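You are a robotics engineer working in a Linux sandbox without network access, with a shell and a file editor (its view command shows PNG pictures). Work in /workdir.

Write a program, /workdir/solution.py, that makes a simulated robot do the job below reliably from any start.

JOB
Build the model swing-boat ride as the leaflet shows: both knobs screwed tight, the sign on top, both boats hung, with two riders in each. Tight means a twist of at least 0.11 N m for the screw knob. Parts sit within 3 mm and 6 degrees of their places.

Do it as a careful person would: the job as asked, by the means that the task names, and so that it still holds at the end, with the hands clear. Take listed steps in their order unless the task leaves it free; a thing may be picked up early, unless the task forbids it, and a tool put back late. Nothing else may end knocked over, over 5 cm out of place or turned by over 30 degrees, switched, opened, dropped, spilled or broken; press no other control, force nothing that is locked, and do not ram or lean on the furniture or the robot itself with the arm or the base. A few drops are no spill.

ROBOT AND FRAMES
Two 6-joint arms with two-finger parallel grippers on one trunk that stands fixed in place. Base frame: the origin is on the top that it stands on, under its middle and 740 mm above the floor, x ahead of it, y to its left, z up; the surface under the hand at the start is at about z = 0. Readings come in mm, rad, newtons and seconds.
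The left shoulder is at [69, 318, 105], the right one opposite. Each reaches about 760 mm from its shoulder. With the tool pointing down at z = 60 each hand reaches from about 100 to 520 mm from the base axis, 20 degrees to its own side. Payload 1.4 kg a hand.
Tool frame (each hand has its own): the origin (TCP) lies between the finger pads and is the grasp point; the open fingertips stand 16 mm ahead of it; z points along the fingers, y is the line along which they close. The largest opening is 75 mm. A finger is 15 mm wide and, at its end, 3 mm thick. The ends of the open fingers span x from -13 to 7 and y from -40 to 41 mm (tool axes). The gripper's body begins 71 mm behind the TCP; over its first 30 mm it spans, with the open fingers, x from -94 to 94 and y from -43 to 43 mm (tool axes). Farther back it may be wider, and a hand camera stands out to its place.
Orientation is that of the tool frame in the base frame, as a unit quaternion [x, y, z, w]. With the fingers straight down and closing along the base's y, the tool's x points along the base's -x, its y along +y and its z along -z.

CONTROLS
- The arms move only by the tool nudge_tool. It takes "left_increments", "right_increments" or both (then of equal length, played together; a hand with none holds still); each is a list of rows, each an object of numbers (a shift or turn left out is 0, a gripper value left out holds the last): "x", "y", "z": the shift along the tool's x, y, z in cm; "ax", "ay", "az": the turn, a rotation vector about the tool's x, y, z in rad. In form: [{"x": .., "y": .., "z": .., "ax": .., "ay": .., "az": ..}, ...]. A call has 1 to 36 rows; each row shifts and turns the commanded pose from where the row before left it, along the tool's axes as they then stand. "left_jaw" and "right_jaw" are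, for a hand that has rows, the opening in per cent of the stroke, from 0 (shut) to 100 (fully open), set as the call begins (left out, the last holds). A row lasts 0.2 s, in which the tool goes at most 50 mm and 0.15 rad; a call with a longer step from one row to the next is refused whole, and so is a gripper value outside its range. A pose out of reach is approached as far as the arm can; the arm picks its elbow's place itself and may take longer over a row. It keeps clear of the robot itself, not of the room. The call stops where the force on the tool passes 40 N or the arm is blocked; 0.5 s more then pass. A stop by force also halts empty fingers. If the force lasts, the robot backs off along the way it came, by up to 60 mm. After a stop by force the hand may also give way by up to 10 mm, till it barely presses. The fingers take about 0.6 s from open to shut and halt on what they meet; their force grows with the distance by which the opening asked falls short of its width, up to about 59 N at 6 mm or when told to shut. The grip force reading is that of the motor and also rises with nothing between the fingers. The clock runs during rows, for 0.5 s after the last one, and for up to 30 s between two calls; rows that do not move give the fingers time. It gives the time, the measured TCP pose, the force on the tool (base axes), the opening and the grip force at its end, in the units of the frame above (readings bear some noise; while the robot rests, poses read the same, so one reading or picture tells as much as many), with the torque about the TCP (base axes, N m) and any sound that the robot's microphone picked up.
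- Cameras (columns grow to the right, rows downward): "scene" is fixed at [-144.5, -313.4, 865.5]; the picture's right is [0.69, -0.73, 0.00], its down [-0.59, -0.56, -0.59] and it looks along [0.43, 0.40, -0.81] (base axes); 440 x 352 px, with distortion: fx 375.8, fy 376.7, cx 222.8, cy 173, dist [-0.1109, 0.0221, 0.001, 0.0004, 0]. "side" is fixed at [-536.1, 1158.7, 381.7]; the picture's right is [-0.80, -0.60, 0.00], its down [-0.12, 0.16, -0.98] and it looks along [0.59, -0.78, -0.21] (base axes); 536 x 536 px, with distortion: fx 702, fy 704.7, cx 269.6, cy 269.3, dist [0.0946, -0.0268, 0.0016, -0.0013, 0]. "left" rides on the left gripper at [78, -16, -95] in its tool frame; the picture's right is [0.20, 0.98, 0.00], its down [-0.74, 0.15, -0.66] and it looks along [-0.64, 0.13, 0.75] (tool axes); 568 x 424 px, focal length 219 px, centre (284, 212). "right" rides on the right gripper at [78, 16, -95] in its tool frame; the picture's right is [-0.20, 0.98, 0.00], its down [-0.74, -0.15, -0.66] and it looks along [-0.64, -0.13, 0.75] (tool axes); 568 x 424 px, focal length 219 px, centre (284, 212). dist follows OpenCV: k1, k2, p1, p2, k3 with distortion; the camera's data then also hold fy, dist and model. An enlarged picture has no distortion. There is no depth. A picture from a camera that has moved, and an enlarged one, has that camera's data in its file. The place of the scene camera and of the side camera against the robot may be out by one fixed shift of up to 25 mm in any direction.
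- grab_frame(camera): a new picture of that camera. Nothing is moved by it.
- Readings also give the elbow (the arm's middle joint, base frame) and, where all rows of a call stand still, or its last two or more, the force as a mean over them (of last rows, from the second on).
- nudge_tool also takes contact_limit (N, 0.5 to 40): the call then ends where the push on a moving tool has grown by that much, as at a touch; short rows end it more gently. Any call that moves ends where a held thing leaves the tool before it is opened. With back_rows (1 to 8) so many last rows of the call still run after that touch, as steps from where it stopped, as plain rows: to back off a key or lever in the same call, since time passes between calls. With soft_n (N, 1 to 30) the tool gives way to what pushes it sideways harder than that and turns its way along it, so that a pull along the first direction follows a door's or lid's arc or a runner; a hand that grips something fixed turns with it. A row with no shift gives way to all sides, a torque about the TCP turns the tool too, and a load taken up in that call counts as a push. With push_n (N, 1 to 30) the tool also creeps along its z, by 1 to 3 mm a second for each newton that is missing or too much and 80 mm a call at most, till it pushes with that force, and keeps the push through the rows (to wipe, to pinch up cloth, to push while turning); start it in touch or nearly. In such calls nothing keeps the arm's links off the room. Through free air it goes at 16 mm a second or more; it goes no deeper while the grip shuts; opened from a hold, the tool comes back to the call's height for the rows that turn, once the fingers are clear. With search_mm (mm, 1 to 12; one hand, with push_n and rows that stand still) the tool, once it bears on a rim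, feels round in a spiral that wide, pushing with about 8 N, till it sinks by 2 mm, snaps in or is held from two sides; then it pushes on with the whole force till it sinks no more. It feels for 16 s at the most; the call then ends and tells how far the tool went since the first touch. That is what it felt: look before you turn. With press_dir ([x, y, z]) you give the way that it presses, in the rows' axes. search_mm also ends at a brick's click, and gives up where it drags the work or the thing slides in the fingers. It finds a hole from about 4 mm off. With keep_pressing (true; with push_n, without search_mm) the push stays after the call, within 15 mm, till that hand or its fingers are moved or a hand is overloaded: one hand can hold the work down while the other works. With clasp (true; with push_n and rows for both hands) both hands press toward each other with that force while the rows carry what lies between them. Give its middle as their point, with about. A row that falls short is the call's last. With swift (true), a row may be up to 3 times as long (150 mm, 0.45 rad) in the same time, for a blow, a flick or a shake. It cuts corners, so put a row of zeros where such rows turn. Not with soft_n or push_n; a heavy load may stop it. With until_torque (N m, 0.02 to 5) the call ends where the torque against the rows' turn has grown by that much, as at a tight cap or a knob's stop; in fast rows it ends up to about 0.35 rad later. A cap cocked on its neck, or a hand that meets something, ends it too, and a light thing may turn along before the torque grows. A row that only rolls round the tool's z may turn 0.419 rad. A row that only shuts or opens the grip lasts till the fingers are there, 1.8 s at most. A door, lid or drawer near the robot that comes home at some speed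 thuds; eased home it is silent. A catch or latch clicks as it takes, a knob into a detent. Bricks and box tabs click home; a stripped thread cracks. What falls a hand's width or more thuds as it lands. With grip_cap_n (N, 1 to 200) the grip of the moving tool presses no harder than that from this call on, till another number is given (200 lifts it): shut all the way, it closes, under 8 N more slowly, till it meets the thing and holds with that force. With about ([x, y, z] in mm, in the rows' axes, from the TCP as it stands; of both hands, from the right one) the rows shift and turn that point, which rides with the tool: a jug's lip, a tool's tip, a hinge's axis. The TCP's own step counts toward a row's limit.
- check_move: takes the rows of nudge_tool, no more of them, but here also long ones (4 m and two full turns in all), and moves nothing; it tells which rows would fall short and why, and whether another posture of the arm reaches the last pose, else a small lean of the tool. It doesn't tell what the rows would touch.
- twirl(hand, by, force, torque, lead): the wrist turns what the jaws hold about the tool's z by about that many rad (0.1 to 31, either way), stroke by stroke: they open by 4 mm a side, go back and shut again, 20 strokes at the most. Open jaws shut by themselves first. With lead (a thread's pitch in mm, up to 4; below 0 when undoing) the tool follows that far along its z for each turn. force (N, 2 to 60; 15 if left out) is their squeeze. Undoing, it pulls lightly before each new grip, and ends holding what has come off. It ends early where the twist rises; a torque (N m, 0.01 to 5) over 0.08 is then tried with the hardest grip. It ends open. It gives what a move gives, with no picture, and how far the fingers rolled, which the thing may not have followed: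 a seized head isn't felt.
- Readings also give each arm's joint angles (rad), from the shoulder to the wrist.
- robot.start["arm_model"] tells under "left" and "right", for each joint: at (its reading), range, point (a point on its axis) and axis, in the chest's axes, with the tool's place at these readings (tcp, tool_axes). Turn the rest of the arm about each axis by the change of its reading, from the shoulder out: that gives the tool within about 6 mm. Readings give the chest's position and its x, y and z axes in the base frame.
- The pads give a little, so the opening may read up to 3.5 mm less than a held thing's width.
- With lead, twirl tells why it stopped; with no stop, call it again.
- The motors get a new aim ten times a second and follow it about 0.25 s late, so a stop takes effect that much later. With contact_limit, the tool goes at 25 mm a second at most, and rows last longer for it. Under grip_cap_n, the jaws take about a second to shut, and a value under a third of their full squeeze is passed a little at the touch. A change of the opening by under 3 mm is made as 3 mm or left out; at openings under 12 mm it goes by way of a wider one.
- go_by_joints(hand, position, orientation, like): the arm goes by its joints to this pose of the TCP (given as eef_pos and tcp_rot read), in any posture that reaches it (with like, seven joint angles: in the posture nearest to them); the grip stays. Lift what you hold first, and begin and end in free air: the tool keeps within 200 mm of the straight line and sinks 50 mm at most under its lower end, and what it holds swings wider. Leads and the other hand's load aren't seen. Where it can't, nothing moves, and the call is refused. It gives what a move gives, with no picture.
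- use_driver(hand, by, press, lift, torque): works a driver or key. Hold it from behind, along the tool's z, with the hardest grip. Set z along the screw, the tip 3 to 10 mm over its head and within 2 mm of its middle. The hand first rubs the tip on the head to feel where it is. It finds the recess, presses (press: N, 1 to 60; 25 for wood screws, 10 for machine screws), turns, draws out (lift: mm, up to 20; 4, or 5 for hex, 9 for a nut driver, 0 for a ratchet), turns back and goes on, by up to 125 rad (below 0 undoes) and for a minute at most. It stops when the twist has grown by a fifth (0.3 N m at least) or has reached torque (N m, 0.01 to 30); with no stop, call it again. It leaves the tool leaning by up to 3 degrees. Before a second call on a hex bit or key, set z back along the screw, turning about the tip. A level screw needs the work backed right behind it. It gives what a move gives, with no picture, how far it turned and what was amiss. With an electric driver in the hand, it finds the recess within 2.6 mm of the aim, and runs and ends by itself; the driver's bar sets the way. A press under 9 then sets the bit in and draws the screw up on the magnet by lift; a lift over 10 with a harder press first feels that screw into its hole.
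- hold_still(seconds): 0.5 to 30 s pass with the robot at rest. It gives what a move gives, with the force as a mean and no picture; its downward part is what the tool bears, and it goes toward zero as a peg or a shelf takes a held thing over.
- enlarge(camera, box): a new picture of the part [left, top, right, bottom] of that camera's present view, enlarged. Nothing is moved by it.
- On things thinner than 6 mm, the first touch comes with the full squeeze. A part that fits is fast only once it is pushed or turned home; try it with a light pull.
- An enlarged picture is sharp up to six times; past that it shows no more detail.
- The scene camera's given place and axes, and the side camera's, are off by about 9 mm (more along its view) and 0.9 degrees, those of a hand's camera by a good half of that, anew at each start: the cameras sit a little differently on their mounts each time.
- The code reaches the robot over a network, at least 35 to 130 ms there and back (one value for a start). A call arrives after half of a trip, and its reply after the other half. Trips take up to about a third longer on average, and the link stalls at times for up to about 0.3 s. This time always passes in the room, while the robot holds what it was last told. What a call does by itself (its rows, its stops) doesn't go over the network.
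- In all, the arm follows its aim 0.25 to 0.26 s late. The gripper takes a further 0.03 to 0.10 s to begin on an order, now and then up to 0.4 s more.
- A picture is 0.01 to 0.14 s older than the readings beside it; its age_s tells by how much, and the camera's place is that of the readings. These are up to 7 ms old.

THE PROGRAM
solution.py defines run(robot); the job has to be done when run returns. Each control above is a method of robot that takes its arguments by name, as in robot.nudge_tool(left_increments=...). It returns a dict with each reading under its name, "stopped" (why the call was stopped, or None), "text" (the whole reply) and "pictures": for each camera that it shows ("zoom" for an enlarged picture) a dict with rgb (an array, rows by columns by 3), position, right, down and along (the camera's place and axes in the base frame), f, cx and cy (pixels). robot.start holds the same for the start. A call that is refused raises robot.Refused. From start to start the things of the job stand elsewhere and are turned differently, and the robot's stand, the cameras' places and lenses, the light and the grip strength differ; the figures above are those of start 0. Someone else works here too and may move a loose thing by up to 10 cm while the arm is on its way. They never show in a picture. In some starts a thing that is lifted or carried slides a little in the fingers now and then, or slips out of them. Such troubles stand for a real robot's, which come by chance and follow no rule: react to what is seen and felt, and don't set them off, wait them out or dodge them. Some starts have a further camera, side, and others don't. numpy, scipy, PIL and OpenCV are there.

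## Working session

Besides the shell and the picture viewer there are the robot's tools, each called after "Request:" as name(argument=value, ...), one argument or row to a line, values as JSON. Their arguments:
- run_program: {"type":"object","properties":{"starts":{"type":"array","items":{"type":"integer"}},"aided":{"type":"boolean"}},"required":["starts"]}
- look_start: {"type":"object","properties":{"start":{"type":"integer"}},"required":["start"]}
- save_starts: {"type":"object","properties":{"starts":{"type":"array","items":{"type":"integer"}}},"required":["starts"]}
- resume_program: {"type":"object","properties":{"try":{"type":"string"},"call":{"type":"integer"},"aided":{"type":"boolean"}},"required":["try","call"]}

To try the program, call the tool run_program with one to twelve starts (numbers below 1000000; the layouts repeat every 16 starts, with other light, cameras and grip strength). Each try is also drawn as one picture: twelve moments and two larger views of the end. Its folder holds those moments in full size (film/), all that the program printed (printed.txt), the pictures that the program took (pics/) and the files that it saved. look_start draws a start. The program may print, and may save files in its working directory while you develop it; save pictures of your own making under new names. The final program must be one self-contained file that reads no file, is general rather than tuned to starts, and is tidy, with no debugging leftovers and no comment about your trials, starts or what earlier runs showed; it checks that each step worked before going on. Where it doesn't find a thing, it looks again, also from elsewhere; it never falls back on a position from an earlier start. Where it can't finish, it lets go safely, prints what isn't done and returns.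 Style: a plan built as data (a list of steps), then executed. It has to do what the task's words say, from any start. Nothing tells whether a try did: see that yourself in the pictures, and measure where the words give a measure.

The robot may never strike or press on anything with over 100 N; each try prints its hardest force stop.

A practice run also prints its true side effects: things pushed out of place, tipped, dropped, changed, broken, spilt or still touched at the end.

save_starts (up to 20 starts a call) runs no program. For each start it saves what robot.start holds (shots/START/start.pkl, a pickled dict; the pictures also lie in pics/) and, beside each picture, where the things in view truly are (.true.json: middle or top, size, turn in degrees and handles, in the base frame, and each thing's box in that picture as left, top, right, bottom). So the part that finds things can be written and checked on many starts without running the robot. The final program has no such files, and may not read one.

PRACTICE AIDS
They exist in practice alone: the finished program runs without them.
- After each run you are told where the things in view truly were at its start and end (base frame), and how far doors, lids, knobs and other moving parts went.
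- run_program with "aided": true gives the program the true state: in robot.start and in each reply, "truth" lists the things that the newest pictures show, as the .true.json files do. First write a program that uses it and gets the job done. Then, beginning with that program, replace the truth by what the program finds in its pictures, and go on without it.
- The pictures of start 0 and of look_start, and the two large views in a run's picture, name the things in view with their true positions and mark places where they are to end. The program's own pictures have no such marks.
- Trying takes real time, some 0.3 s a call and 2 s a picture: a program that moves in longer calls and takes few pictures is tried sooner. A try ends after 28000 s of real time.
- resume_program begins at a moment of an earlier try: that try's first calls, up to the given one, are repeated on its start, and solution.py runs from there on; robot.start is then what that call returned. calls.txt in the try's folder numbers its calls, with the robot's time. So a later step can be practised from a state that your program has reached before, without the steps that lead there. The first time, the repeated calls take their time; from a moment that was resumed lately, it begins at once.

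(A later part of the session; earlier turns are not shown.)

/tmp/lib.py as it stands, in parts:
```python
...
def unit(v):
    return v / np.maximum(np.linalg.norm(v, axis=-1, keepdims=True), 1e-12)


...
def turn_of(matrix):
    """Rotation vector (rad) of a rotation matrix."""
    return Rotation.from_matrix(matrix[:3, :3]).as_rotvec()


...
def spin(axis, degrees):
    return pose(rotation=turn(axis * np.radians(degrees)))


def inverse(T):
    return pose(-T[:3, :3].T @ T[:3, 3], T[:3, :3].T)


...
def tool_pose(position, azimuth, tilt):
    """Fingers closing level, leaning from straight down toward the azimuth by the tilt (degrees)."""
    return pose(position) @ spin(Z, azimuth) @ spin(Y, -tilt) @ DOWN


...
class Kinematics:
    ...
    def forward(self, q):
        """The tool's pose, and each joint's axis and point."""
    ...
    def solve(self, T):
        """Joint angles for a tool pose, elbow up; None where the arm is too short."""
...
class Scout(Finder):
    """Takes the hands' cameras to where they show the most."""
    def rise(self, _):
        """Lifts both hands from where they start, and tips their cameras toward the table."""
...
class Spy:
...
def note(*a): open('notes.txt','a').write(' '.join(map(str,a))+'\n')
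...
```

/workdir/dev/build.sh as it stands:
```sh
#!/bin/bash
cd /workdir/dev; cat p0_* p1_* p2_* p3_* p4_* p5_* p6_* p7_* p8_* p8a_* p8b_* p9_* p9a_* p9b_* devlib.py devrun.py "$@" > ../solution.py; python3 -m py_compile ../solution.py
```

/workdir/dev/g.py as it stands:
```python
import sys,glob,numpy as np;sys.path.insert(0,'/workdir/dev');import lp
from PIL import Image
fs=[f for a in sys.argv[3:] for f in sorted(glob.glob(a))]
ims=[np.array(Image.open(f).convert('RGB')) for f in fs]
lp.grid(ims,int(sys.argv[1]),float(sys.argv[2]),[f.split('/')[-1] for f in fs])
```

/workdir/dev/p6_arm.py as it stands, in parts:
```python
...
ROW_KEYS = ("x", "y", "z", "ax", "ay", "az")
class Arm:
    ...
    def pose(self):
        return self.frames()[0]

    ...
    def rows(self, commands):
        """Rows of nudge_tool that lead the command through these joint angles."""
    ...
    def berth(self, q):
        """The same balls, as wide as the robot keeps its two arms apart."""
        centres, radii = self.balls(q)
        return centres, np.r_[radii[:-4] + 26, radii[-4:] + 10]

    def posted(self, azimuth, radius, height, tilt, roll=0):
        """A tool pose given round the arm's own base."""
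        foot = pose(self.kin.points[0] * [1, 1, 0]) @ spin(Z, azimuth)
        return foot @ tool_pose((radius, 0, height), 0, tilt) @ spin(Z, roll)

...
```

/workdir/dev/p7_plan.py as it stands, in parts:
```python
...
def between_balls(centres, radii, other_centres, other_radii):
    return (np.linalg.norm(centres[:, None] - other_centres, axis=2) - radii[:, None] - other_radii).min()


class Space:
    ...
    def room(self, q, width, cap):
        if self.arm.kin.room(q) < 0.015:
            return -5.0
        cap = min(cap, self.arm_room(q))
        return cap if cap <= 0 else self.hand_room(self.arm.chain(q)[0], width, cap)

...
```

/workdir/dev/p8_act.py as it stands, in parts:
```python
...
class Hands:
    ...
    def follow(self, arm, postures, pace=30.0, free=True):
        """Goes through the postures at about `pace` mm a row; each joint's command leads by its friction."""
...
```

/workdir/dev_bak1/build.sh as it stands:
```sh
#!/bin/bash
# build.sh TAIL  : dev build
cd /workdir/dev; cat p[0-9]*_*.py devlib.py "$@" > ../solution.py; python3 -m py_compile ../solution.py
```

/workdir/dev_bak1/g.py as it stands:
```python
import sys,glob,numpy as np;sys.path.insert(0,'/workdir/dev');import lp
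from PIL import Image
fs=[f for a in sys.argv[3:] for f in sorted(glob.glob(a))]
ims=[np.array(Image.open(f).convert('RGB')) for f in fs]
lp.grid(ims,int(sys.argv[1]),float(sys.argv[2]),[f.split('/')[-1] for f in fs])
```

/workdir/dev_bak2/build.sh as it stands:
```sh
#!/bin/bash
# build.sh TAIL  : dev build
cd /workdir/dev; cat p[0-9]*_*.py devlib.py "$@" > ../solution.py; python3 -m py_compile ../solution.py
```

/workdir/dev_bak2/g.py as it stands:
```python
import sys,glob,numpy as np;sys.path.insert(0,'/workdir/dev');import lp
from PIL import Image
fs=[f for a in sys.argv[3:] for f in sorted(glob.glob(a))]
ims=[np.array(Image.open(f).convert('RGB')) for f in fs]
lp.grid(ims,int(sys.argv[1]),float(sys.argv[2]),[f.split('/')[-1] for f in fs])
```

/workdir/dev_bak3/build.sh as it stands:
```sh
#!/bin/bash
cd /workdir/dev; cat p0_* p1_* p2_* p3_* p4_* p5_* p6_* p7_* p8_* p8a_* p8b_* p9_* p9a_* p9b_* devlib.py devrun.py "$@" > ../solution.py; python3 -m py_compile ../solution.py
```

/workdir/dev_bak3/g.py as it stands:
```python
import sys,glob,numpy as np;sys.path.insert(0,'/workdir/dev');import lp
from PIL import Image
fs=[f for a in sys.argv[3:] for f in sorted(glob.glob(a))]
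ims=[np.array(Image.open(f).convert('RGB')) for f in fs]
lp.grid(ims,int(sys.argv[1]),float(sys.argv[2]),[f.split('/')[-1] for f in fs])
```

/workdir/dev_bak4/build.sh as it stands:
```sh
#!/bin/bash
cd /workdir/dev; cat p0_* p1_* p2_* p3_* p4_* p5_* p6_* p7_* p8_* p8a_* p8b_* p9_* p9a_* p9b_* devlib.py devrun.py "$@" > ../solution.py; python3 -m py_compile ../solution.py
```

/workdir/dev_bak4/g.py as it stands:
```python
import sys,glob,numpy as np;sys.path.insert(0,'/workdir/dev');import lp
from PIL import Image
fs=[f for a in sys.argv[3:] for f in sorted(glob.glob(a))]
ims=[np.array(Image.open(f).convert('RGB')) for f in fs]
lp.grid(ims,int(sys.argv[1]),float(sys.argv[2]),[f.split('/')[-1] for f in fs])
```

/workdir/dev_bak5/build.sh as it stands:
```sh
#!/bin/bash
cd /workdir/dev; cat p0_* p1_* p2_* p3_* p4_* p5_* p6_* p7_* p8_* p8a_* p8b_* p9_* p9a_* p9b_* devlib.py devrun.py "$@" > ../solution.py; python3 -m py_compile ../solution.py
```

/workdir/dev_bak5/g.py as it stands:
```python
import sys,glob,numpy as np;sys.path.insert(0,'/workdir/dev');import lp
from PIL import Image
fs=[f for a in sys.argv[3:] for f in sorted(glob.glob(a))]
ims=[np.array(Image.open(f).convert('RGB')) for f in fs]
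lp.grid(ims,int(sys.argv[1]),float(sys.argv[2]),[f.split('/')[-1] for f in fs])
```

Request:
run_program(
  starts=[209,210,211,212,213,214,216,218,219,220,221,223],
  aided=true,
)

```text
start 209: the program ran to its end; ended at 1724 s after 1032 calls; force stops 0; side effects: none; picture: runs/053_start209/film.png
truly, at the start (base frame, mm): ride base middle [274.0, 270.0, 11.0], turned -81.0 degrees; a-frame middle [329.0, 589.0, 91.0], turned -87.0 degrees; a-frame middle [334.0, 490.0, 91.0], turned -87.0 degrees; cross beam middle [146.0, 550.0, 34.0], turned -87.0 degrees; swing boat middle [350.0, 55.0, 88.0], turned -90.0 degrees; swing boat middle [350.0, -45.0, 88.0], turned -90.0 degrees; rider doll middle [180.0, 70.0, 39.0], turned -90.0 degrees; rider doll middle [180.0, 15.0, 39.0], turned -90.0 degrees; rider doll middle [180.0, -40.0, 39.0], turned -90.0 degrees; rider doll middle [180.0, -95.0, 39.0], turned -90.0 degrees; ride sign middle [245.0, -15.0, 33.0], turned -90.0 degrees; screw knob middle [214.0, 584.0, 34.0], turned -87.0 degrees; screw knob middle [219.0, 484.0, 34.0], turned -87.0 degrees; swing-boat ride leaflet middle [545.0, 254.0, 133.0], turned -91.0 degrees; frame board middle [256.0, 556.0, 14.0], turned -87.0 degrees; boat board middle [280.0, -15.0, 10.0], turned -90.0 degrees
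truly, at the end (base frame, mm): ride base middle [269.0, 262.0, 11.0], turned -52.0 degrees; a-frame middle [207.0, 341.0, 93.0], turned -53.0 degrees; a-frame middle [330.0, 183.0, 93.0], turned 128.0 degrees; cross beam middle [268.0, 262.0, 163.0], turned 128.0 degrees; swing boat middle [300.0, 222.0, 124.0], turned -52.0 degrees; swing boat middle [237.0, 301.0, 124.0], turned -52.0 degrees; rider doll middle [322.0, 239.0, 85.0], turned 112.0 degrees; rider doll middle [277.0, 204.0, 85.0], turned -53.0 degrees; rider doll middle [260.0, 319.0, 85.0], turned 122.0 degrees; rider doll middle [214.0, 284.0, 86.0], turned -36.0 degrees; ride sign middle [268.0, 262.0, 181.0], turned -52.0 degrees; screw knob middle [207.0, 341.0, 183.0], turned 120.0 degrees; screw knob middle [330.0, 183.0, 183.0], turned 40.0 degrees; frame board middle [256.0, 556.0, 14.0], turned -87.0 degrees
truly, parts that move: brown carton front bottom flap turns from 90 (shut) to 0 (open) degrees: 0 at the start, 0 to 0 on the way, 0 at the end
DONE [] 1032 calls 1224 s

start 210: the program ran to its end; ended at 1820 s after 1062 calls; force stops 0; side effects: none; picture: runs/053_start210/film.png
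truly, at the start (base frame, mm): ride base middle [336.0, 77.0, 11.0], turned -89.0 degrees; a-frame middle [380.0, 386.0, 91.0], turned -93.0 degrees; a-frame middle [375.0, 286.0, 91.0], turned -93.0 degrees; cross beam middle [194.0, 365.0, 34.0], turned -93.0 degrees; swing boat middle [395.0, -138.0, 88.0], turned -87.0 degrees; swing boat middle [401.0, -238.0, 88.0], turned -87.0 degrees; rider doll middle [224.0, -133.0, 39.0], turned -87.0 degrees; rider doll middle [227.0, -188.0, 39.0], turned -87.0 degrees; rider doll middle [231.0, -243.0, 39.0], turned -87.0 degrees; rider doll middle [234.0, -298.0, 39.0], turned -87.0 degrees; ride sign middle [294.0, -214.0, 33.0], turned -87.0 degrees; screw knob middle [265.0, 392.0, 34.0], turned -93.0 degrees; screw knob middle [260.0, 292.0, 34.0], turned -93.0 degrees; frame board middle [304.0, 360.0, 14.0], turned -93.0 degrees; boat board middle [329.0, -212.0, 10.0], turned -87.0 degrees; swing-boat ride leaflet middle [612.0, 62.0, 133.0], turned -91.0 degrees
truly, at the end (base frame, mm): ride base middle [255.0, 99.0, 11.0], turned -87.0 degrees; a-frame middle [250.0, 199.0, 93.0], turned 93.0 degrees; a-frame middle [260.0, -1.0, 93.0], turned -87.0 degrees; cross beam middle [255.0, 99.0, 163.0], turned 93.0 degrees; swing boat middle [258.0, 48.0, 124.0], turned -87.0 degrees; swing boat middle [251.0, 149.0, 124.0], turned -87.0 degrees; rider doll middle [286.0, 49.0, 85.0], turned -131.0 degrees; rider doll middle [228.0, 46.0, 85.0], turned 63.0 degrees; rider doll middle [280.0, 151.0, 85.0], turned 60.0 degrees; rider doll middle [222.0, 147.0, 86.0], turned -97.0 degrees; ride sign middle [255.0, 99.0, 181.0], turned -87.0 degrees; screw knob middle [250.0, 199.0, 183.0], turned -55.0 degrees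; screw knob middle [260.0, -1.0, 183.0], turned -118.0 degrees; frame board middle [304.0, 360.0, 14.0], turned -93.0 degrees; boat board middle [329.0, -212.0, 10.0], turned -87.0 degrees
truly, parts that move: brown carton back bottom flap turns from 90 (shut) to 0 (open) degrees: 0 at the start, 0 to 0 on the way, 0 at the end; brown carton back wall turns from 90 (shut) to 0 (open) degrees: 178 at the start, 178 to 178 on the way, 178 at the end
   regain at 707 true-est [ 0.1 -0.6 -1.3] tilt 5
   regain at 721 true-est [ 0.1 -0.1 -0.2] tilt 1
DONE [] 1062 calls 1316 s

start 211: the program ran to its end; ended at 1798 s after 1027 calls; force stops 0; side effects: none; picture: runs/053_start211/film.png
truly, at the start (base frame, mm): ride base middle [325.0, 174.0, 11.0], turned -90.0 degrees; a-frame middle [396.0, 476.0, 91.0], turned -95.0 degrees; a-frame middle [388.0, 376.0, 91.0], turned -95.0 degrees; cross beam middle [210.0, 461.0, 34.0], turned -95.0 degrees; swing boat middle [400.0, -45.0, 88.0], turned -90.0 degrees; swing boat middle [400.0, -145.0, 88.0], turned -90.0 degrees; rider doll middle [230.0, -30.0, 39.0], turned -90.0 degrees; rider doll middle [230.0, -85.0, 39.0], turned -90.0 degrees; rider doll middle [230.0, -140.0, 39.0], turned -90.0 degrees; rider doll middle [230.0, -195.0, 39.0], turned -90.0 degrees; ride sign middle [295.0, -115.0, 33.0], turned -90.0 degrees; screw knob middle [282.0, 485.0, 34.0], turned -95.0 degrees; screw knob middle [273.0, 386.0, 34.0], turned -95.0 degrees; boat board middle [330.0, -115.0, 10.0], turned -90.0 degrees; frame board middle [319.0, 452.0, 14.0], turned -95.0 degrees
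truly, at the end (base frame, mm): ride base middle [298.0, 181.0, 11.0], turned -72.0 degrees; a-frame middle [268.0, 276.0, 93.0], turned 108.0 degrees; a-frame middle [328.0, 86.0, 93.0], turned -72.0 degrees; cross beam middle [298.0, 181.0, 163.0], turned 108.0 degrees; swing boat middle [313.0, 134.0, 124.0], turned -72.0 degrees; swing boat middle [282.0, 228.0, 124.0], turned -72.0 degrees; rider doll middle [341.0, 142.0, 85.0], turned 91.0 degrees; rider doll middle [286.0, 124.0, 86.0], turned -64.0 degrees; rider doll middle [309.0, 237.0, 85.0], turned 126.0 degrees; rider doll middle [255.0, 219.0, 86.0], turned -32.0 degrees; ride sign middle [298.0, 181.0, 181.0], turned -72.0 degrees; screw knob middle [268.0, 276.0, 183.0], turned -58.0 degrees; screw knob middle [328.0, 86.0, 183.0], turned -128.0 degrees; frame board middle [319.0, 452.0, 14.0], turned -95.0 degrees
   # 853 left hand out of reach, approached as far as the arm can row 1 (row 1: the arm would meet the other arm; short by 6.0 mm and 0.14 rad)
mount near rider of the right boat: the left arm stopped: out of reach
   recover at 853
   # 854 right hand out of reach, approached as far as the arm can row 1 (row 1: the arm would meet the other arm; short by 29.0 mm and 0.105 rad)
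   # 855 left hand out of reach, approached as far as the arm can row 1 (row 1: the arm would meet the other arm; short by 8.0 mm and 0.0 rad)
DONE [] 1027 calls 1296 s

start 212: the program ran to its end; ended at 1662 s after 985 calls; force stops 0; side effects: none; picture: runs/053_start212/film.png
truly, at the start (base frame, mm): ride base middle [285.0, 182.0, 11.0], turned -89.0 degrees; a-frame middle [368.0, 519.0, 91.0], turned -77.0 degrees; a-frame middle [390.0, 422.0, 91.0], turned -77.0 degrees; cross beam middle [194.0, 447.0, 34.0], turned -77.0 degrees; swing boat middle [399.0, -34.0, 88.0], turned -93.0 degrees; swing boat middle [394.0, -134.0, 88.0], turned -93.0 degrees; rider doll middle [230.0, -11.0, 39.0], turned -93.0 degrees; rider doll middle [227.0, -66.0, 39.0], turned -93.0 degrees; rider doll middle [225.0, -121.0, 39.0], turned -93.0 degrees; rider doll middle [222.0, -176.0, 39.0], turned -93.0 degrees; ride sign middle [291.0, -99.0, 33.0], turned -93.0 degrees; screw knob middle [256.0, 493.0, 34.0], turned -77.0 degrees; screw knob middle [279.0, 395.0, 34.0], turned -77.0 degrees; frame board middle [301.0, 473.0, 14.0], turned -77.0 degrees; boat board middle [326.0, -101.0, 10.0], turned -93.0 degrees
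truly, at the end (base frame, mm): ride base middle [289.0, 191.0, 11.0], turned -66.0 degrees; a-frame middle [249.0, 283.0, 93.0], turned 113.0 degrees; a-frame middle [328.0, 100.0, 93.0], turned -66.0 degrees; cross beam middle [288.0, 192.0, 163.0], turned 114.0 degrees; swing boat middle [309.0, 145.0, 124.0], turned -66.0 degrees; swing boat middle [270.0, 236.0, 124.0], turned -66.0 degrees; rider doll middle [335.0, 157.0, 85.0], turned 98.0 degrees; rider doll middle [282.0, 133.0, 85.0], turned -71.0 degrees; rider doll middle [297.0, 247.0, 86.0], turned -121.0 degrees; rider doll middle [244.0, 224.0, 85.0], turned 88.0 degrees; ride sign middle [289.0, 192.0, 181.0], turned -66.0 degrees; screw knob middle [249.0, 283.0, 183.0], turned 132.0 degrees; screw knob middle [328.0, 100.0, 183.0], turned -144.0 degrees; frame board middle [301.0, 473.0, 14.0], turned -77.0 degrees
DONE [] 985 calls 1205 s

start 213: the program ran to its end; ended at 1674 s after 939 calls; force stops 0; side effects: none; picture: runs/053_start213/film.png
truly, at the start (base frame, mm): ride base middle [297.0, 271.0, 11.0], turned -97.0 degrees; a-frame middle [384.0, 596.0, 91.0], turned -82.0 degrees; a-frame middle [397.0, 497.0, 91.0], turned -82.0 degrees; cross beam middle [205.0, 542.0, 34.0], turned -82.0 degrees; swing boat middle [400.0, 57.0, 88.0], turned -88.0 degrees; swing boat middle [404.0, -43.0, 88.0], turned -88.0 degrees; rider doll middle [229.0, 65.0, 39.0], turned -88.0 degrees; rider doll middle [231.0, 10.0, 39.0], turned -88.0 degrees; rider doll middle [234.0, -45.0, 39.0], turned -88.0 degrees; rider doll middle [236.0, -100.0, 39.0], turned -88.0 degrees; ride sign middle [298.0, -18.0, 33.0], turned -88.0 degrees; screw knob middle [270.0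, 581.0, 34.0], turned -82.0 degrees; screw knob middle [283.0, 482.0, 34.0], turned -82.0 degrees; swing-boat ride leaflet middle [598.0, 305.0, 133.0], turned -91.0 degrees; frame board middle [314.0, 557.0, 14.0], turned -82.0 degrees; boat board middle [333.0, -16.0, 10.0], turned -88.0 degrees
truly, at the end (base frame, mm): ride base middle [333.0, 264.0, 11.0], turned -52.0 degrees; a-frame middle [271.0, 342.0, 93.0], turned 128.0 degrees; a-frame middle [394.0, 185.0, 93.0], turned 128.0 degrees; cross beam middle [332.0, 264.0, 163.0], turned 129.0 degrees; swing boat middle [362.0, 226.0, 124.0], turned -51.0 degrees; swing boat middle [302.0, 301.0, 124.0], turned -51.0 degrees; rider doll middle [385.0, 243.0, 85.0], turned 106.0 degrees; rider doll middle [339.0, 207.0, 85.0], turned -51.0 degrees; rider doll middle [324.0, 319.0, 85.0], turned 114.0 degrees; rider doll middle [279.0, 283.0, 86.0], turned -34.0 degrees; ride sign middle [332.0, 264.0, 181.0], turned -51.0 degrees; screw knob middle [271.0, 342.0, 183.0], turned 122.0 degrees; screw knob middle [394.0, 185.0, 183.0], turned 56.0 degrees; frame board middle [314.0, 557.0, 14.0], turned -82.0 degrees
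DONE [] 939 calls 1183 s

start 214: the program ran to its end; ended at 1769 s after 1014 calls; force stops 0; side effects: none; picture: runs/053_start214/film.png
truly, at the start (base frame, mm): ride base middle [263.0, 163.0, 11.0], turned -107.0 degrees; a-frame middle [395.0, 508.0, 91.0], turned -84.0 degrees; a-frame middle [406.0, 409.0, 91.0], turned -84.0 degrees; cross beam middle [214.0, 458.0, 34.0], turned -84.0 degrees; swing boat middle [395.0, -78.0, 88.0], turned -86.0 degrees; swing boat middle [402.0, -177.0, 88.0], turned -86.0 degrees; rider doll middle [225.0, -74.0, 39.0], turned -86.0 degrees; rider doll middle [229.0, -129.0, 39.0], turned -86.0 degrees; rider doll middle [232.0, -184.0, 39.0], turned -86.0 degrees; rider doll middle [236.0, -239.0, 39.0], turned -86.0 degrees; ride sign middle [295.0, -155.0, 33.0], turned -86.0 degrees; screw knob middle [280.0, 495.0, 34.0], turned -84.0 degrees; screw knob middle [292.0, 396.0, 34.0], turned -84.0 degrees; boat board middle [330.0, -152.0, 10.0], turned -86.0 degrees; frame board middle [323.0, 470.0, 14.0], turned -84.0 degrees
truly, at the end (base frame, mm): ride base middle [281.0, 151.0, 11.0], turned -80.0 degrees; a-frame middle [263.0, 249.0, 93.0], turned 100.0 degrees; a-frame middle [300.0, 53.0, 93.0], turned -79.0 degrees; cross beam middle [281.0, 152.0, 163.0], turned 101.0 degrees; swing boat middle [290.0, 102.0, 124.0], turned -79.0 degrees; swing boat middle [271.0, 200.0, 124.0], turned -79.0 degrees; rider doll middle [319.0, 107.0, 85.0], turned 91.0 degrees; rider doll middle [261.0, 95.0, 85.0], turned 80.0 degrees; rider doll middle [298.0, 204.0, 85.0], turned -98.0 degrees; rider doll middle [242.0, 194.0, 86.0], turned -175.0 degrees; ride sign middle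 [281.0, 151.0, 181.0], turned -79.0 degrees; screw knob middle [263.0, 249.0, 183.0], turned -60.0 degrees; screw knob middle [300.0, 53.0, 183.0], turned -120.0 degrees; frame board middle [323.0, 470.0, 14.0], turned -84.0 degrees
DONE [] 1014 calls 1251 s

start 216: the program ran to its end; ended at 1745 s after 1008 calls; force stops 0; side effects: none; picture: runs/053_start216/film.png
truly, at the start (base frame, mm): ride base middle [229.0, 178.0, 11.0], turned -91.0 degrees; a-frame middle [345.0, 497.0, 91.0], turned -99.0 degrees; a-frame middle [328.0, 398.0, 91.0], turned -99.0 degrees; cross beam middle [157.0, 497.0, 34.0], turned -99.0 degrees; swing boat middle [345.0, -23.0, 88.0], turned -88.0 degrees; swing boat middle [348.0, -123.0, 88.0], turned -88.0 degrees; rider doll middle [175.0, -13.0, 39.0], turned -88.0 degrees; rider doll middle [177.0, -68.0, 39.0], turned -88.0 degrees; rider doll middle [178.0, -123.0, 39.0], turned -88.0 degrees; rider doll middle [180.0, -178.0, 39.0], turned -88.0 degrees; ride sign middle [242.0, -96.0, 33.0], turned -88.0 degrees; screw knob middle [231.0, 515.0, 34.0], turned -99.0 degrees; screw knob middle [215.0, 417.0, 34.0], turned -99.0 degrees; swing-boat ride leaflet middle [556.0, 150.0, 133.0], turned -92.0 degrees; frame board middle [266.0, 479.0, 14.0], turned -99.0 degrees; boat board middle [277.0, -95.0, 10.0], turned -88.0 degrees
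truly, at the end (base frame, mm): ride base middle [298.0, 196.0, 11.0], turned -64.0 degrees; a-frame middle [254.0, 286.0, 93.0], turned 115.0 degrees; a-frame middle [342.0, 107.0, 93.0], turned 116.0 degrees; cross beam middle [299.0, 196.0, 163.0], turned 116.0 degrees; swing boat middle [321.0, 152.0, 124.0], turned -64.0 degrees; swing boat middle [277.0, 243.0, 124.0], turned -64.0 degrees; rider doll middle [347.0, 164.0, 85.0], turned 123.0 degrees; rider doll middle [294.0, 138.0, 85.0], turned -54.0 degrees; rider doll middle [304.0, 255.0, 86.0], turned 132.0 degrees; rider doll middle [251.0, 231.0, 85.0], turned -46.0 degrees; ride sign middle [300.0, 196.0, 181.0], turned -64.0 degrees; screw knob middle [254.0, 286.0, 183.0], turned -127.0 degrees; screw knob middle [342.0, 107.0, 183.0], turned -160.0 degrees; frame board middle [266.0, 479.0, 14.0], turned -99.0 degrees
mount near rider of the left boat: the rider can't be brought to its place as it is held
   recover at 935
DONE [] 1008 calls 1265 s

start 218: the program ran to its end; ended at 1740 s after 1006 calls; force stops 0; side effects: none; picture: runs/053_start218/film.png
truly, at the start (base frame, mm): ride base middle [325.0, 275.0, 11.0], turned -72.0 degrees; a-frame middle [383.0, 621.0, 91.0], turned -80.0 degrees; a-frame middle [400.0, 523.0, 91.0], turned -80.0 degrees; cross beam middle [206.0, 560.0, 34.0], turned -80.0 degrees; swing boat middle [400.0, 55.0, 88.0], turned -90.0 degrees; swing boat middle [400.0, -45.0, 88.0], turned -90.0 degrees; rider doll middle [230.0, 70.0, 39.0], turned -90.0 degrees; rider doll middle [230.0, 15.0, 39.0], turned -90.0 degrees; rider doll middle [230.0, -40.0, 39.0], turned -90.0 degrees; rider doll middle [230.0, -95.0,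 39.0], turned -90.0 degrees; ride sign middle [295.0, -15.0, 33.0], turned -90.0 degrees; screw knob middle [270.0, 602.0, 34.0], turned -80.0 degrees; screw knob middle [287.0, 503.0, 34.0], turned -80.0 degrees; swing-boat ride leaflet middle [603.0, 264.0, 133.0], turned -89.0 degrees; boat board middle [330.0, -15.0, 10.0], turned -90.0 degrees; frame board middle [315.0, 579.0, 14.0], turned -80.0 degrees
truly, at the end (base frame, mm): ride base middle [329.0, 257.0, 11.0], turned -52.0 degrees; a-frame middle [268.0, 336.0, 93.0], turned 127.0 degrees; a-frame middle [389.0, 177.0, 93.0], turned 128.0 degrees; cross beam middle [328.0, 257.0, 163.0], turned 128.0 degrees; swing boat middle [359.0, 217.0, 124.0], turned -52.0 degrees; swing boat middle [298.0, 297.0, 124.0], turned -52.0 degrees; rider doll middle [381.0, 235.0, 85.0], turned 112.0 degrees; rider doll middle [336.0, 200.0, 85.0], turned -42.0 degrees; rider doll middle [321.0, 315.0, 86.0], turned 96.0 degrees; rider doll middle [276.0, 278.0, 85.0], turned -40.0 degrees; ride sign middle [329.0, 257.0, 181.0], turned -51.0 degrees; screw knob middle [268.0, 336.0, 183.0], turned 135.0 degrees; screw knob middle [389.0, 177.0, 183.0], turned 55.0 degrees; frame board middle [315.0, 579.0, 14.0], turned -80.0 degrees
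   # 812 left hand out of reach, approached as far as the arm can row 4 (row 4: the arm would meet the other arm; short by 5.0 mm and 0.017 rad)
mount near rider of the right boat: the left arm stopped: out of reach
   recover at 812
   # 813 left hand out of reach, approached as far as the arm can row 1 (row 1: the arm would meet the other arm; short by 7.0 mm and 0.0 rad)
mount near rider of the right boat: the left arm has no room
   recover at 815
mount far rider of the left boat: the rider can't be brought to its place as it is held
   recover at 886
DONE [] 1006 calls 1218 s

start 219: the program ran to its end; ended at 1706 s after 970 calls; force stops 0; side effects: none; picture: runs/053_start219/film.png
truly, at the start (base frame, mm): ride base middle [323.0, 261.0, 11.0], turned -91.0 degrees; a-frame middle [394.0, 582.0, 91.0], turned -92.0 degrees; a-frame middle [391.0, 482.0, 91.0], turned -92.0 degrees; cross beam middle [208.0, 558.0, 34.0], turned -92.0 degrees; swing boat middle [401.0, 67.0, 88.0], turned -88.0 degrees; swing boat middle [405.0, -33.0, 88.0], turned -88.0 degrees; rider doll middle [231.0, 76.0, 39.0], turned -88.0 degrees; rider doll middle [233.0, 21.0, 39.0], turned -88.0 degrees; rider doll middle [235.0, -34.0, 39.0], turned -88.0 degrees; rider doll middle [236.0, -89.0, 39.0], turned -88.0 degrees; ride sign middle [299.0, -7.0, 33.0], turned -88.0 degrees; screw knob middle [279.0, 586.0, 34.0], turned -92.0 degrees; screw knob middle [276.0, 486.0, 34.0], turned -92.0 degrees; swing-boat ride leaflet middle [609.0, 265.0, 133.0], turned -92.0 degrees; frame board middle [318.0, 555.0, 14.0], turned -92.0 degrees; boat board middle [334.0, -5.0, 10.0], turned -88.0 degrees
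truly, at the end (base frame, mm): ride base middle [325.0, 274.0, 11.0], turned -49.0 degrees; a-frame middle [259.0, 348.0, 93.0], turned 131.0 degrees; a-frame middle [391.0, 200.0, 93.0], turned 131.0 degrees; cross beam middle [325.0, 274.0, 163.0], turned 132.0 degrees; swing boat middle [359.0, 236.0, 124.0], turned -48.0 degrees; swing boat middle [291.0, 312.0, 124.0], turned -48.0 degrees; rider doll middle [379.0, 255.0, 85.0], turned 111.0 degrees; rider doll middle [337.0, 217.0, 85.0], turned -52.0 degrees; rider doll middle [312.0, 332.0, 85.0], turned 116.0 degrees; rider doll middle [268.0, 292.0, 85.0], turned -34.0 degrees; ride sign middle [326.0, 274.0, 181.0], turned -48.0 degrees; screw knob middle [259.0, 348.0, 183.0], turned -179.0 degrees; screw knob middle [391.0, 200.0, 183.0], turned 88.0 degrees; frame board middle [318.0, 555.0, 14.0], turned -92.0 degrees
DONE [] 970 calls 1201 s

start 220: the program ran to its end; ended at 1701 s after 922 calls; force stops 0; side effects: none; picture: runs/053_start220/film.png
truly, at the start (base frame, mm): ride base middle [329.0, 139.0, 11.0], turned -96.0 degrees; a-frame middle [392.0, 474.0, 91.0], turned -81.0 degrees; a-frame middle [406.0, 376.0, 91.0], turned -81.0 degrees; cross beam middle [213.0, 417.0, 34.0], turned -81.0 degrees; swing boat middle [397.0, -86.0, 88.0], turned -89.0 degrees; swing boat middle [399.0, -186.0, 88.0], turned -89.0 degrees; rider doll middle [227.0, -75.0, 39.0], turned -89.0 degrees; rider doll middle [228.0, -130.0, 39.0], turned -89.0 degrees; rider doll middle [229.0, -185.0, 39.0], turned -89.0 degrees; rider doll middle [231.0, -240.0, 39.0], turned -89.0 degrees; ride sign middle [294.0, -158.0, 33.0], turned -89.0 degrees; screw knob middle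 [278.0, 457.0, 34.0], turned -81.0 degrees; screw knob middle [293.0, 359.0, 34.0], turned -81.0 degrees; boat board middle [329.0, -158.0, 10.0], turned -89.0 degrees; frame board middle [322.0, 434.0, 14.0], turned -81.0 degrees; swing-boat ride leaflet middle [598.0, 91.0, 133.0], turned -92.0 degrees
truly, at the end (base frame, mm): ride base middle [314.0, 154.0, 11.0], turned -78.0 degrees; a-frame middle [293.0, 251.0, 93.0], turned 102.0 degrees; a-frame middle [334.0, 57.0, 93.0], turned -78.0 degrees; cross beam middle [314.0, 154.0, 163.0], turned 102.0 degrees; swing boat middle [500.0, -205.0, 19.0], turned 152.0 degrees; swing boat middle [324.0, 104.0, 124.0], turned -78.0 degrees; rider doll middle [227.0, -75.0, 39.0], turned -89.0 degrees; rider doll middle [228.0, -130.0, 39.0], turned -89.0 degrees; rider doll middle [229.0, -185.0, 39.0], turned -89.0 degrees; rider doll middle [231.0, -240.0, 39.0], turned -89.0 degrees; ride sign middle [314.0, 153.0, 181.0], turned -78.0 degrees; screw knob middle [293.0, 251.0, 183.0], turned 160.0 degrees; screw knob middle [334.0, 57.0, 183.0], turned 67.0 degrees; frame board middle [322.0, 434.0, 14.0], turned -81.0 degrees
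   # 698 STOPPED stopped in row 5 (left hand): the held thing left the tool; the commanded pose is now the measured one
mount right boat: the left arm stopped: stopped in row 5 (left hand): the held thing left the tool; the commanded pose is now the measured one
   recover at 698
mount left boat: no loose boat is found
   recover at 820
mount left boat: no loose boat is found
   recover at 844
mount left boat: no loose boat is found
   recover at 868
mount left boat: no loose boat is found
   recover at 892
mount left boat: no loose boat is found
   recover at 916
LEFT left boat 922 calls 1226 s

start 221: the program ran to its end; ended at 1704 s after 1016 calls; force stops 0; side effects: none; picture: runs/053_start221/film.png
truly, at the start (base frame, mm): ride base middle [272.0, 217.0, 11.0], turned -113.0 degrees; a-frame middle [355.0, 548.0, 91.0], turned -95.0 degrees; a-frame middle [346.0, 448.0, 91.0], turned -95.0 degrees; cross beam middle [168.0, 534.0, 34.0], turned -95.0 degrees; swing boat middle [350.0, 5.0, 88.0], turned -90.0 degrees; swing boat middle [350.0, -95.0, 88.0], turned -90.0 degrees; rider doll middle [180.0, 20.0, 39.0], turned -90.0 degrees; rider doll middle [180.0, -35.0, 39.0], turned -90.0 degrees; rider doll middle [180.0, -90.0, 39.0], turned -90.0 degrees; rider doll middle [180.0, -145.0, 39.0], turned -90.0 degrees; ride sign middle [245.0, -65.0, 33.0], turned -90.0 degrees; screw knob middle [240.0, 558.0, 34.0], turned -95.0 degrees; screw knob middle [232.0, 458.0, 34.0], turned -95.0 degrees; swing-boat ride leaflet middle [554.0, 228.0, 133.0], turned -87.0 degrees; frame board middle [277.0, 524.0, 14.0], turned -95.0 degrees; boat board middle [280.0, -65.0, 10.0], turned -90.0 degrees
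truly, at the end (base frame, mm): ride base middle [282.0, 221.0, 11.0], turned -64.0 degrees; a-frame middle [238.0, 310.0, 93.0], turned 116.0 degrees; a-frame middle [325.0, 131.0, 93.0], turned 116.0 degrees; cross beam middle [282.0, 221.0, 163.0], turned 116.0 degrees; swing boat middle [304.0, 175.0, 124.0], turned -64.0 degrees; swing boat middle [260.0, 265.0, 124.0], turned -64.0 degrees; rider doll middle [330.0, 189.0, 85.0], turned 114.0 degrees; rider doll middle [278.0, 163.0, 86.0], turned -61.0 degrees; rider doll middle [287.0, 279.0, 85.0], turned -99.0 degrees; rider doll middle [234.0, 253.0, 85.0], turned 98.0 degrees; ride sign middle [282.0, 221.0, 181.0], turned -64.0 degrees; screw knob middle [238.0, 310.0, 183.0], turned -167.0 degrees; screw knob middle [325.0, 131.0, 183.0], turned 67.0 degrees; frame board middle [277.0, 524.0, 14.0], turned -95.0 degrees
DONE [] 1016 calls 1258 s

start 223: the program ran to its end; ended at 1322 s after 711 calls; force stops 0; side effects: none; picture: runs/053_start223/film.png
truly, at the start (base frame, mm): ride base middle [270.0, 80.0, 11.0], turned -63.0 degrees; a-frame middle [376.0, 423.0, 91.0], turned -88.0 degrees; a-frame middle [379.0, 323.0, 91.0], turned -88.0 degrees; cross beam middle [192.0, 386.0, 34.0], turned -88.0 degrees; swing boat middle [394.0, -163.0, 88.0], turned -88.0 degrees; swing boat middle [397.0, -262.0, 88.0], turned -88.0 degrees; rider doll middle [223.0, -153.0, 39.0], turned -88.0 degrees; rider doll middle [225.0, -208.0, 39.0], turned -88.0 degrees; rider doll middle [227.0, -263.0, 39.0], turned -88.0 degrees; rider doll middle [229.0, -318.0, 39.0], turned -88.0 degrees; ride sign middle [291.0, -236.0, 33.0], turned -88.0 degrees; screw knob middle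 [261.0, 419.0, 34.0], turned -88.0 degrees; screw knob middle [265.0, 319.0, 34.0], turned -88.0 degrees; boat board middle [326.0, -235.0, 10.0], turned -88.0 degrees; frame board middle [302.0, 390.0, 14.0], turned -88.0 degrees; swing-boat ride leaflet middle [605.0, 95.0, 133.0], turned -94.0 degrees
truly, at the end (base frame, mm): ride base middle [266.0, 101.0, 11.0], turned -86.0 degrees; a-frame middle [259.0, 201.0, 93.0], turned 93.0 degrees; a-frame middle [272.0, 2.0, 93.0], turned -86.0 degrees; cross beam middle [266.0, 101.0, 163.0], turned 94.0 degrees; swing boat middle [268.0, 50.0, 124.0], turned -86.0 degrees; swing boat middle [397.0, -262.0, 88.0], turned -88.0 degrees; rider doll middle [223.0, -153.0, 39.0], turned -88.0 degrees; rider doll middle [225.0, -208.0, 39.0], turned -88.0 degrees; rider doll middle [227.0, -263.0, 39.0], turned -88.0 degrees; rider doll middle [229.0, -318.0, 39.0], turned -88.0 degrees; ride sign middle [267.0, 102.0, 181.0], turned -86.0 degrees; screw knob middle [259.0, 201.0, 183.0], turned 161.0 degrees; screw knob middle [272.0, 2.0, 183.0], turned 57.0 degrees; frame board middle [302.0, 390.0, 14.0], turned -88.0 degrees; boat board middle [326.0, -235.0, 10.0], turned -88.0 degrees
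 # 688 right hand out of reach, approached as far as the arm can row 1 (row 1: the arm would meet the other arm; short by 7.0 mm and 0.087 rad)
   # 689 left hand out of reach, approached as far as the arm can row 1 (row 1: the arm would meet the other arm; short by 4.0 mm and 0.035 rad)
   # 690 right hand out of reach, approached as far as the arm can row 1 (row 1: the arm would meet the other arm; short by 7.0 mm and 0.087 rad)
mount right boat: the right arm stopped: out of reach
   recover at 690
   # 691 right hand out of reach, approached as far as the arm can row 1 (row 1: the arm would meet the other arm; short by 7.0 mm and 0.087 rad)
   # 692 left hand out of reach, approached as far as the arm can row 1 (row 1: the arm would meet the other arm; short by 5.0 mm and 0.035 rad)
   # 693 right hand out of reach, approached as far as the arm can row 1 (row 1: the arm would meet the other arm; short by 7.0 mm and 0.087 rad)
mount right boat: the right arm stopped: out of reach
   recover at 693
   # 694 right hand out of reach, approached as far as the arm can row 1 (row 1: the arm would meet the other arm; short by 7.0 mm and 0.087 rad)
   # 695 left hand out of reach, approached as far as the arm can row 1 (row 1: the arm would meet the other arm; short by 5.0 mm and 0.035 rad)
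   # 696 right hand out of reach, approached as far as the arm can row 1 (row 1: the arm would meet the other arm; short by 7.0 mm and 0.087 rad)
mount right boat: the right arm stopped: out of reach
   recover at 696
   # 697 right hand out of reach, approached as far as the arm can row 1 (row 1: the arm would meet the other arm; short by 7.0 mm and 0.087 rad)
   # 698 left hand out of reach, approached as far as the arm can row 1 (row 1: the arm would meet the other arm; short by 5.0 mm and 0.035 rad)
   # 699 right hand out of reach, approached as far as the arm can row 1 (row 1: the arm would meet the other arm; short by 7.0 mm and 0.087 rad)
mount right boat: the right arm stopped: out of reach
   recover at 699
   # 700 right hand out of reach, approached as far as the arm can row 1 (row 1: the arm would meet the other arm; short by 7.0 mm and 0.087 rad)
   # 701 left hand out of reach, approached as far as the arm can row 1 (row 1: the arm would meet the other arm; short by 5.0 mm and 0.035 rad)
   # 702 left hand out of reach, approached as far as the arm can row 1 (row 1: the arm would meet the other arm; short by 9.0 mm and 0.0 rad)
LEFT right boat 711 calls 951 s
```

```bash
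cd /workdir/runs/053_start223; ls | grep -v "^d0\|^ck_" ; sed -n '680,692p' calls.txt | cut -c1-220; head -12 printed.txt | cut -c1-200; tail -25 notes.txt | cut -c1-150; python3 ../../dev/g.py 3 1 'pics/*_scene.png' | tail -1; ls film
```

```text
calls.txt
film
film.png
notes.txt
pics
printed.txt
solution.py
680 1276.2 s grab_frame
681 1276.3 s enlarge
682 1276.4 s enlarge
683 1277.8 s nudge_tool
684 1278.6 s nudge_tool
685 1279.4 s nudge_tool
686 1280.2 s nudge_tool
687 1281.8 s nudge_tool
688 1282.6 s nudge_tool
689 1283.7 s nudge_tool
690 1284.6 s nudge_tool
691 1285.4 s nudge_tool
692 1286.5 s nudge_tool
   # 687 left hand out of reach, approached as far as the arm can row 5 (row 5: the arm would meet the other arm; short by 4.0 mm and 0.0 rad)
mount right boat: the left arm stopped: out of reach
   recover at 687
   # 688 right hand out of reach, approached as far as the arm can row 1 (row 1: the arm would meet the other arm; short by 7.0 mm and 0.087 rad)
   # 689 left hand out of reach, approached as far as the arm can row 1 (row 1: the arm would meet the other arm; short by 4.0 mm and 0.035 rad)
   # 690 right hand out of reach, approached as far as the arm can row 1 (row 1: the arm would meet the other arm; short by 7.0 mm and 0.087 rad)
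mount right boat: the right arm stopped: out of reach
   recover at 690
   # 691 right hand out of reach, approached as far as the arm can row 1 (row 1: the arm would meet the other arm; short by 7.0 mm and 0.087 rad)
   # 692 left hand out of reach, approached as far as the arm can row 1 (row 1: the arm would meet the other arm; short by 5.0 mm and 0.035 rad)
   # 693 right hand out of reach, approached as far as the arm can row 1 (row 1: the arm would meet the other arm; short by 7.0 mm and 0.087 rad)
mount right boat: the right arm stopped: out of reach
      off 638 [-0.1  0.2  4.8]
      off 638 [-0.1  0.2  4.8]
      off 639 [-0.8  0.4  1.5]
    644 bas100 boa98 fra81 bea77 boa76 boa63 kno94 kno95 rid63 rid71 rid76 rid82 sig*87 boa96 fra86 true-est [-0.9  1.  -0.3] tilt 0
      off 644 [0.  0.2 0.8]
    650 bas86 boa94 fra66 bea72 boa81 boa74 kno85 rid67 rid67 rid75 rid78 sig87 boa97 fra80 kno76 
      off 650 [-0.1  0.1  0.7]
  accept 650 0.87 true-est [-0.9  1.1 -0.5] tilt 0
STEP right boat 650 873
  grasp 650 left boat [ 389. -166.   20.] 90 65 7.6
    656 boa67 boa35 
    657 boa89 
    661 boa96 boa44 boa32 
    664 boa17 
    665 boa89 boa47 boa42 
  width 7.2
    670 boa*61 boa27 true-est [-0.6 -0.5 -1.1] tilt 0
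    675 boa93 bea65 boa*54 kno50 sig13 true-est [-0.4 -0.2 -0.2] tilt 1
    678 bas93 boa93 fra68 fra84 bea75 boa*60 kno73 sig67 true-est [-0.4  0.3 -0.1] tilt 1
    682 boa95 fra79 fra21 bea62 boa*53 kno46 kno60 sig31 bas0 true-est [-0.8  0.5 -0.2] tilt 1
  RECOVER 687
  RECOVER 690
  RECOVER 693
  RECOVER 696
  RECOVER 699
00_0s.png
01_43s.png
02_100s.png
03_142s.png
04_208s.png
05_320s.png
06_452s.png
07_702s.png
08_824s.png
09_970s.png
10_1197s.png
11_1322s.png
```

```bash
cd /workdir/dev; cat x24.py; head -30 ../runs/052_start4/printed.txt | cut -c1-260
```

```text
def run(robot):
    S=Spy(robot);H=Scout(S);L,R=H.arms;H.rise(None)
    ql,qr=pickle.load(open('/workdir/runs/049_start4/q.pkl','rb'));out=[]
    def probe(arm,n=24,far=120):
        rng=np.random.default_rng(0);T=arm.kin.forward(arm.q)[0];o=H.other(arm)
        for k in range(n):
            d=unit(rng.normal(size=3)*[1,1,.6]);poses=[pose(d*far*(i+1)/24)@T for i in range(24)];A=T;rows=[]
            for B in poses:
                s=inverse(A)@B;rows.append(dict(zip(ROW_KEYS,np.r_[s[:3,3]/10,turn_of(s)].tolist())));A=B
            t=robot.check_move(**{arm.name+'_increments':rows})['text'];t=t[:t.find('truth')]
            out.append((arm.name,o.q.copy(),poses,t));note(arm.name,d.round(1),t[:200].replace('\n','|'))
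    def go(arm,q):
        try: H.follow(arm,[q],15)
        except Setback as e: note('setback',e)
        note('at',np.degrees(arm.q-q).round(1))
    go(R,qr);go(L,L.kin.solve(shift(z=130)@L.kin.forward(ql)[0]@spin(Y,-20)));go(L,ql);robot.grab_frame(camera='scene')
    probe(L);probe(R)
    go(L,L.kin.solve(L.posted(0,230,250,30)));go(R,R.kin.solve(R.posted(-50,230,250,30)))
    import json
    C=camera_pose(json.load(open('/workdir/runs/051_start110/pics/939_left.json')));T=C@inverse(L.camera.local);note(T)
    go(L,L.kin.solve(L.posted(-45,300,200,30)));go(L,L.kin.solve(shift(30,60,60)@T));go(L,L.kin.solve(T));robot.grab_frame(camera='scene')
    probe(L);probe(R)
    pickle.dump(out,open('probe.pkl','wb'))
   # 12 left hand out of reach, approached as far as the arm can row 6 (row 6: the arm would meet the other arm; short by 5.0 mm and 0.0 rad)
```

```bash
cd /workdir/dev; cat > x25.py <<'E'
def run(robot):
    S=Spy(robot);H=Scout(S);L,R=H.arms;H.rise(None);rng=np.random.default_rng(0);out=[]
    def go(arm,q):
        try: H.follow(arm,[q],20)
        except Setback as e: note('setback',e)
    go(L,L.kin.solve(L.posted(0,250,280,30)))
    dist=lambda T:(lambda q:np.nan if L.kin.room(q)<.05 else between_balls(*L.berth(q),*R.berth(R.q)))(L.kin.solve(T))
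    for P in ((-60,300,250,30,0),(0,300,270,30,35),(30,220,260,30,-35),(45,370,260,30,70),(60,290,250,30,0),(70,380,240,30,-70),(60,220,250,30,35),(45,300,270,30,-70)):
        go(R,R.kin.solve(R.posted(*P)));n=0
        for trial in range(40000):
            T=L.posted(rng.uniform(-100,-10),rng.uniform(200,680),rng.uniform(40,300),0)@spin(Z,0)
            T=tool_pose(T[:3,3],np.degrees(np.arctan2(*(T[:2,3]-L.kin.points[0,:2])[::-1]))+rng.uniform(-70,70),rng.uniform(-15,65))@spin(Z,rng.uniform(-100,100))
            d=dist(T)
            if not abs(d)<15: continue
            g=np.array([dist(pose(5*a)@T)-d for a in np.eye(3)])
            if not np.linalg.norm(g)>1: continue
            g=unit(g);poses=[pose(g*s)@T for s in np.r_[170,np.arange(70,-80,-5)]]
            if not dist(poses[0])>50 or np.isnan(dist(poses[-1])): continue
            A=L.kin.forward(L.q)[0];rows=[]
            for B in poses:
                s=inverse(A)@B;rows.append(dict(zip(ROW_KEYS,np.r_[s[:3,3]/10,turn_of(s)].tolist())));A=B
            try: t=robot.check_move(left_increments=rows)['text']
            except robot.Refused as e: t='refused '+str(e)
            out.append((R.q.copy(),poses,t));n+=1
            if n>=70: break
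        note(P,n)
    pickle.dump(out,open('probe.pkl','wb'))
E
./build.sh x25.py
```

```text
(no output)
```

Request:
run_program(
  starts=[4],
  aided=true,
)

```text
start 4: the program ran to its end; ended at 100 s after 571 calls; force stops 0; side effects: none; picture: runs/054_start4/film.png
truly, at the start (base frame, mm): ride base middle [285.0, 182.0, 11.0], turned -89.0 degrees; a-frame middle [368.0, 519.0, 91.0], turned -77.0 degrees; a-frame middle [390.0, 422.0, 91.0], turned -77.0 degrees; cross beam middle [194.0, 447.0, 34.0], turned -77.0 degrees; swing boat middle [399.0, -34.0, 88.0], turned -93.0 degrees; swing boat middle [394.0, -134.0, 88.0], turned -93.0 degrees; rider doll middle [230.0, -11.0, 39.0], turned -93.0 degrees; rider doll middle [227.0, -66.0, 39.0], turned -93.0 degrees; rider doll middle [225.0, -121.0, 39.0], turned -93.0 degrees; rider doll middle [222.0, -176.0, 39.0], turned -93.0 degrees; ride sign middle [291.0, -99.0, 33.0], turned -93.0 degrees; screw knob middle [256.0, 493.0, 34.0], turned -77.0 degrees; screw knob middle [279.0, 395.0, 34.0], turned -77.0 degrees; frame board middle [301.0, 473.0, 14.0], turned -77.0 degrees; boat board middle [326.0, -101.0, 10.0], turned -93.0 degrees
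truly, at the end (base frame, mm): ride base middle [285.0, 182.0, 11.0], turned -89.0 degrees; a-frame middle [368.0, 519.0, 91.0], turned -77.0 degrees; a-frame middle [390.0, 422.0, 91.0], turned -77.0 degrees; cross beam middle [194.0, 447.0, 34.0], turned -77.0 degrees; swing boat middle [399.0, -34.0, 88.0], turned -93.0 degrees; swing boat middle [394.0, -134.0, 88.0], turned -93.0 degrees; rider doll middle [230.0, -11.0, 39.0], turned -93.0 degrees; rider doll middle [227.0, -66.0, 39.0], turned -93.0 degrees; rider doll middle [225.0, -121.0, 39.0], turned -93.0 degrees; rider doll middle [222.0, -176.0, 39.0], turned -93.0 degrees; ride sign middle [291.0, -99.0, 33.0], turned -93.0 degrees; screw knob middle [256.0, 493.0, 34.0], turned -77.0 degrees; screw knob middle [279.0, 395.0, 34.0], turned -77.0 degrees; boat board middle [326.0, -101.0, 10.0], turned -93.0 degrees; frame board middle [301.0, 473.0, 14.0], turned -77.0 degrees; swing-boat ride leaflet middle [608.0, 202.0, 133.0], turned -89.0 degrees
```

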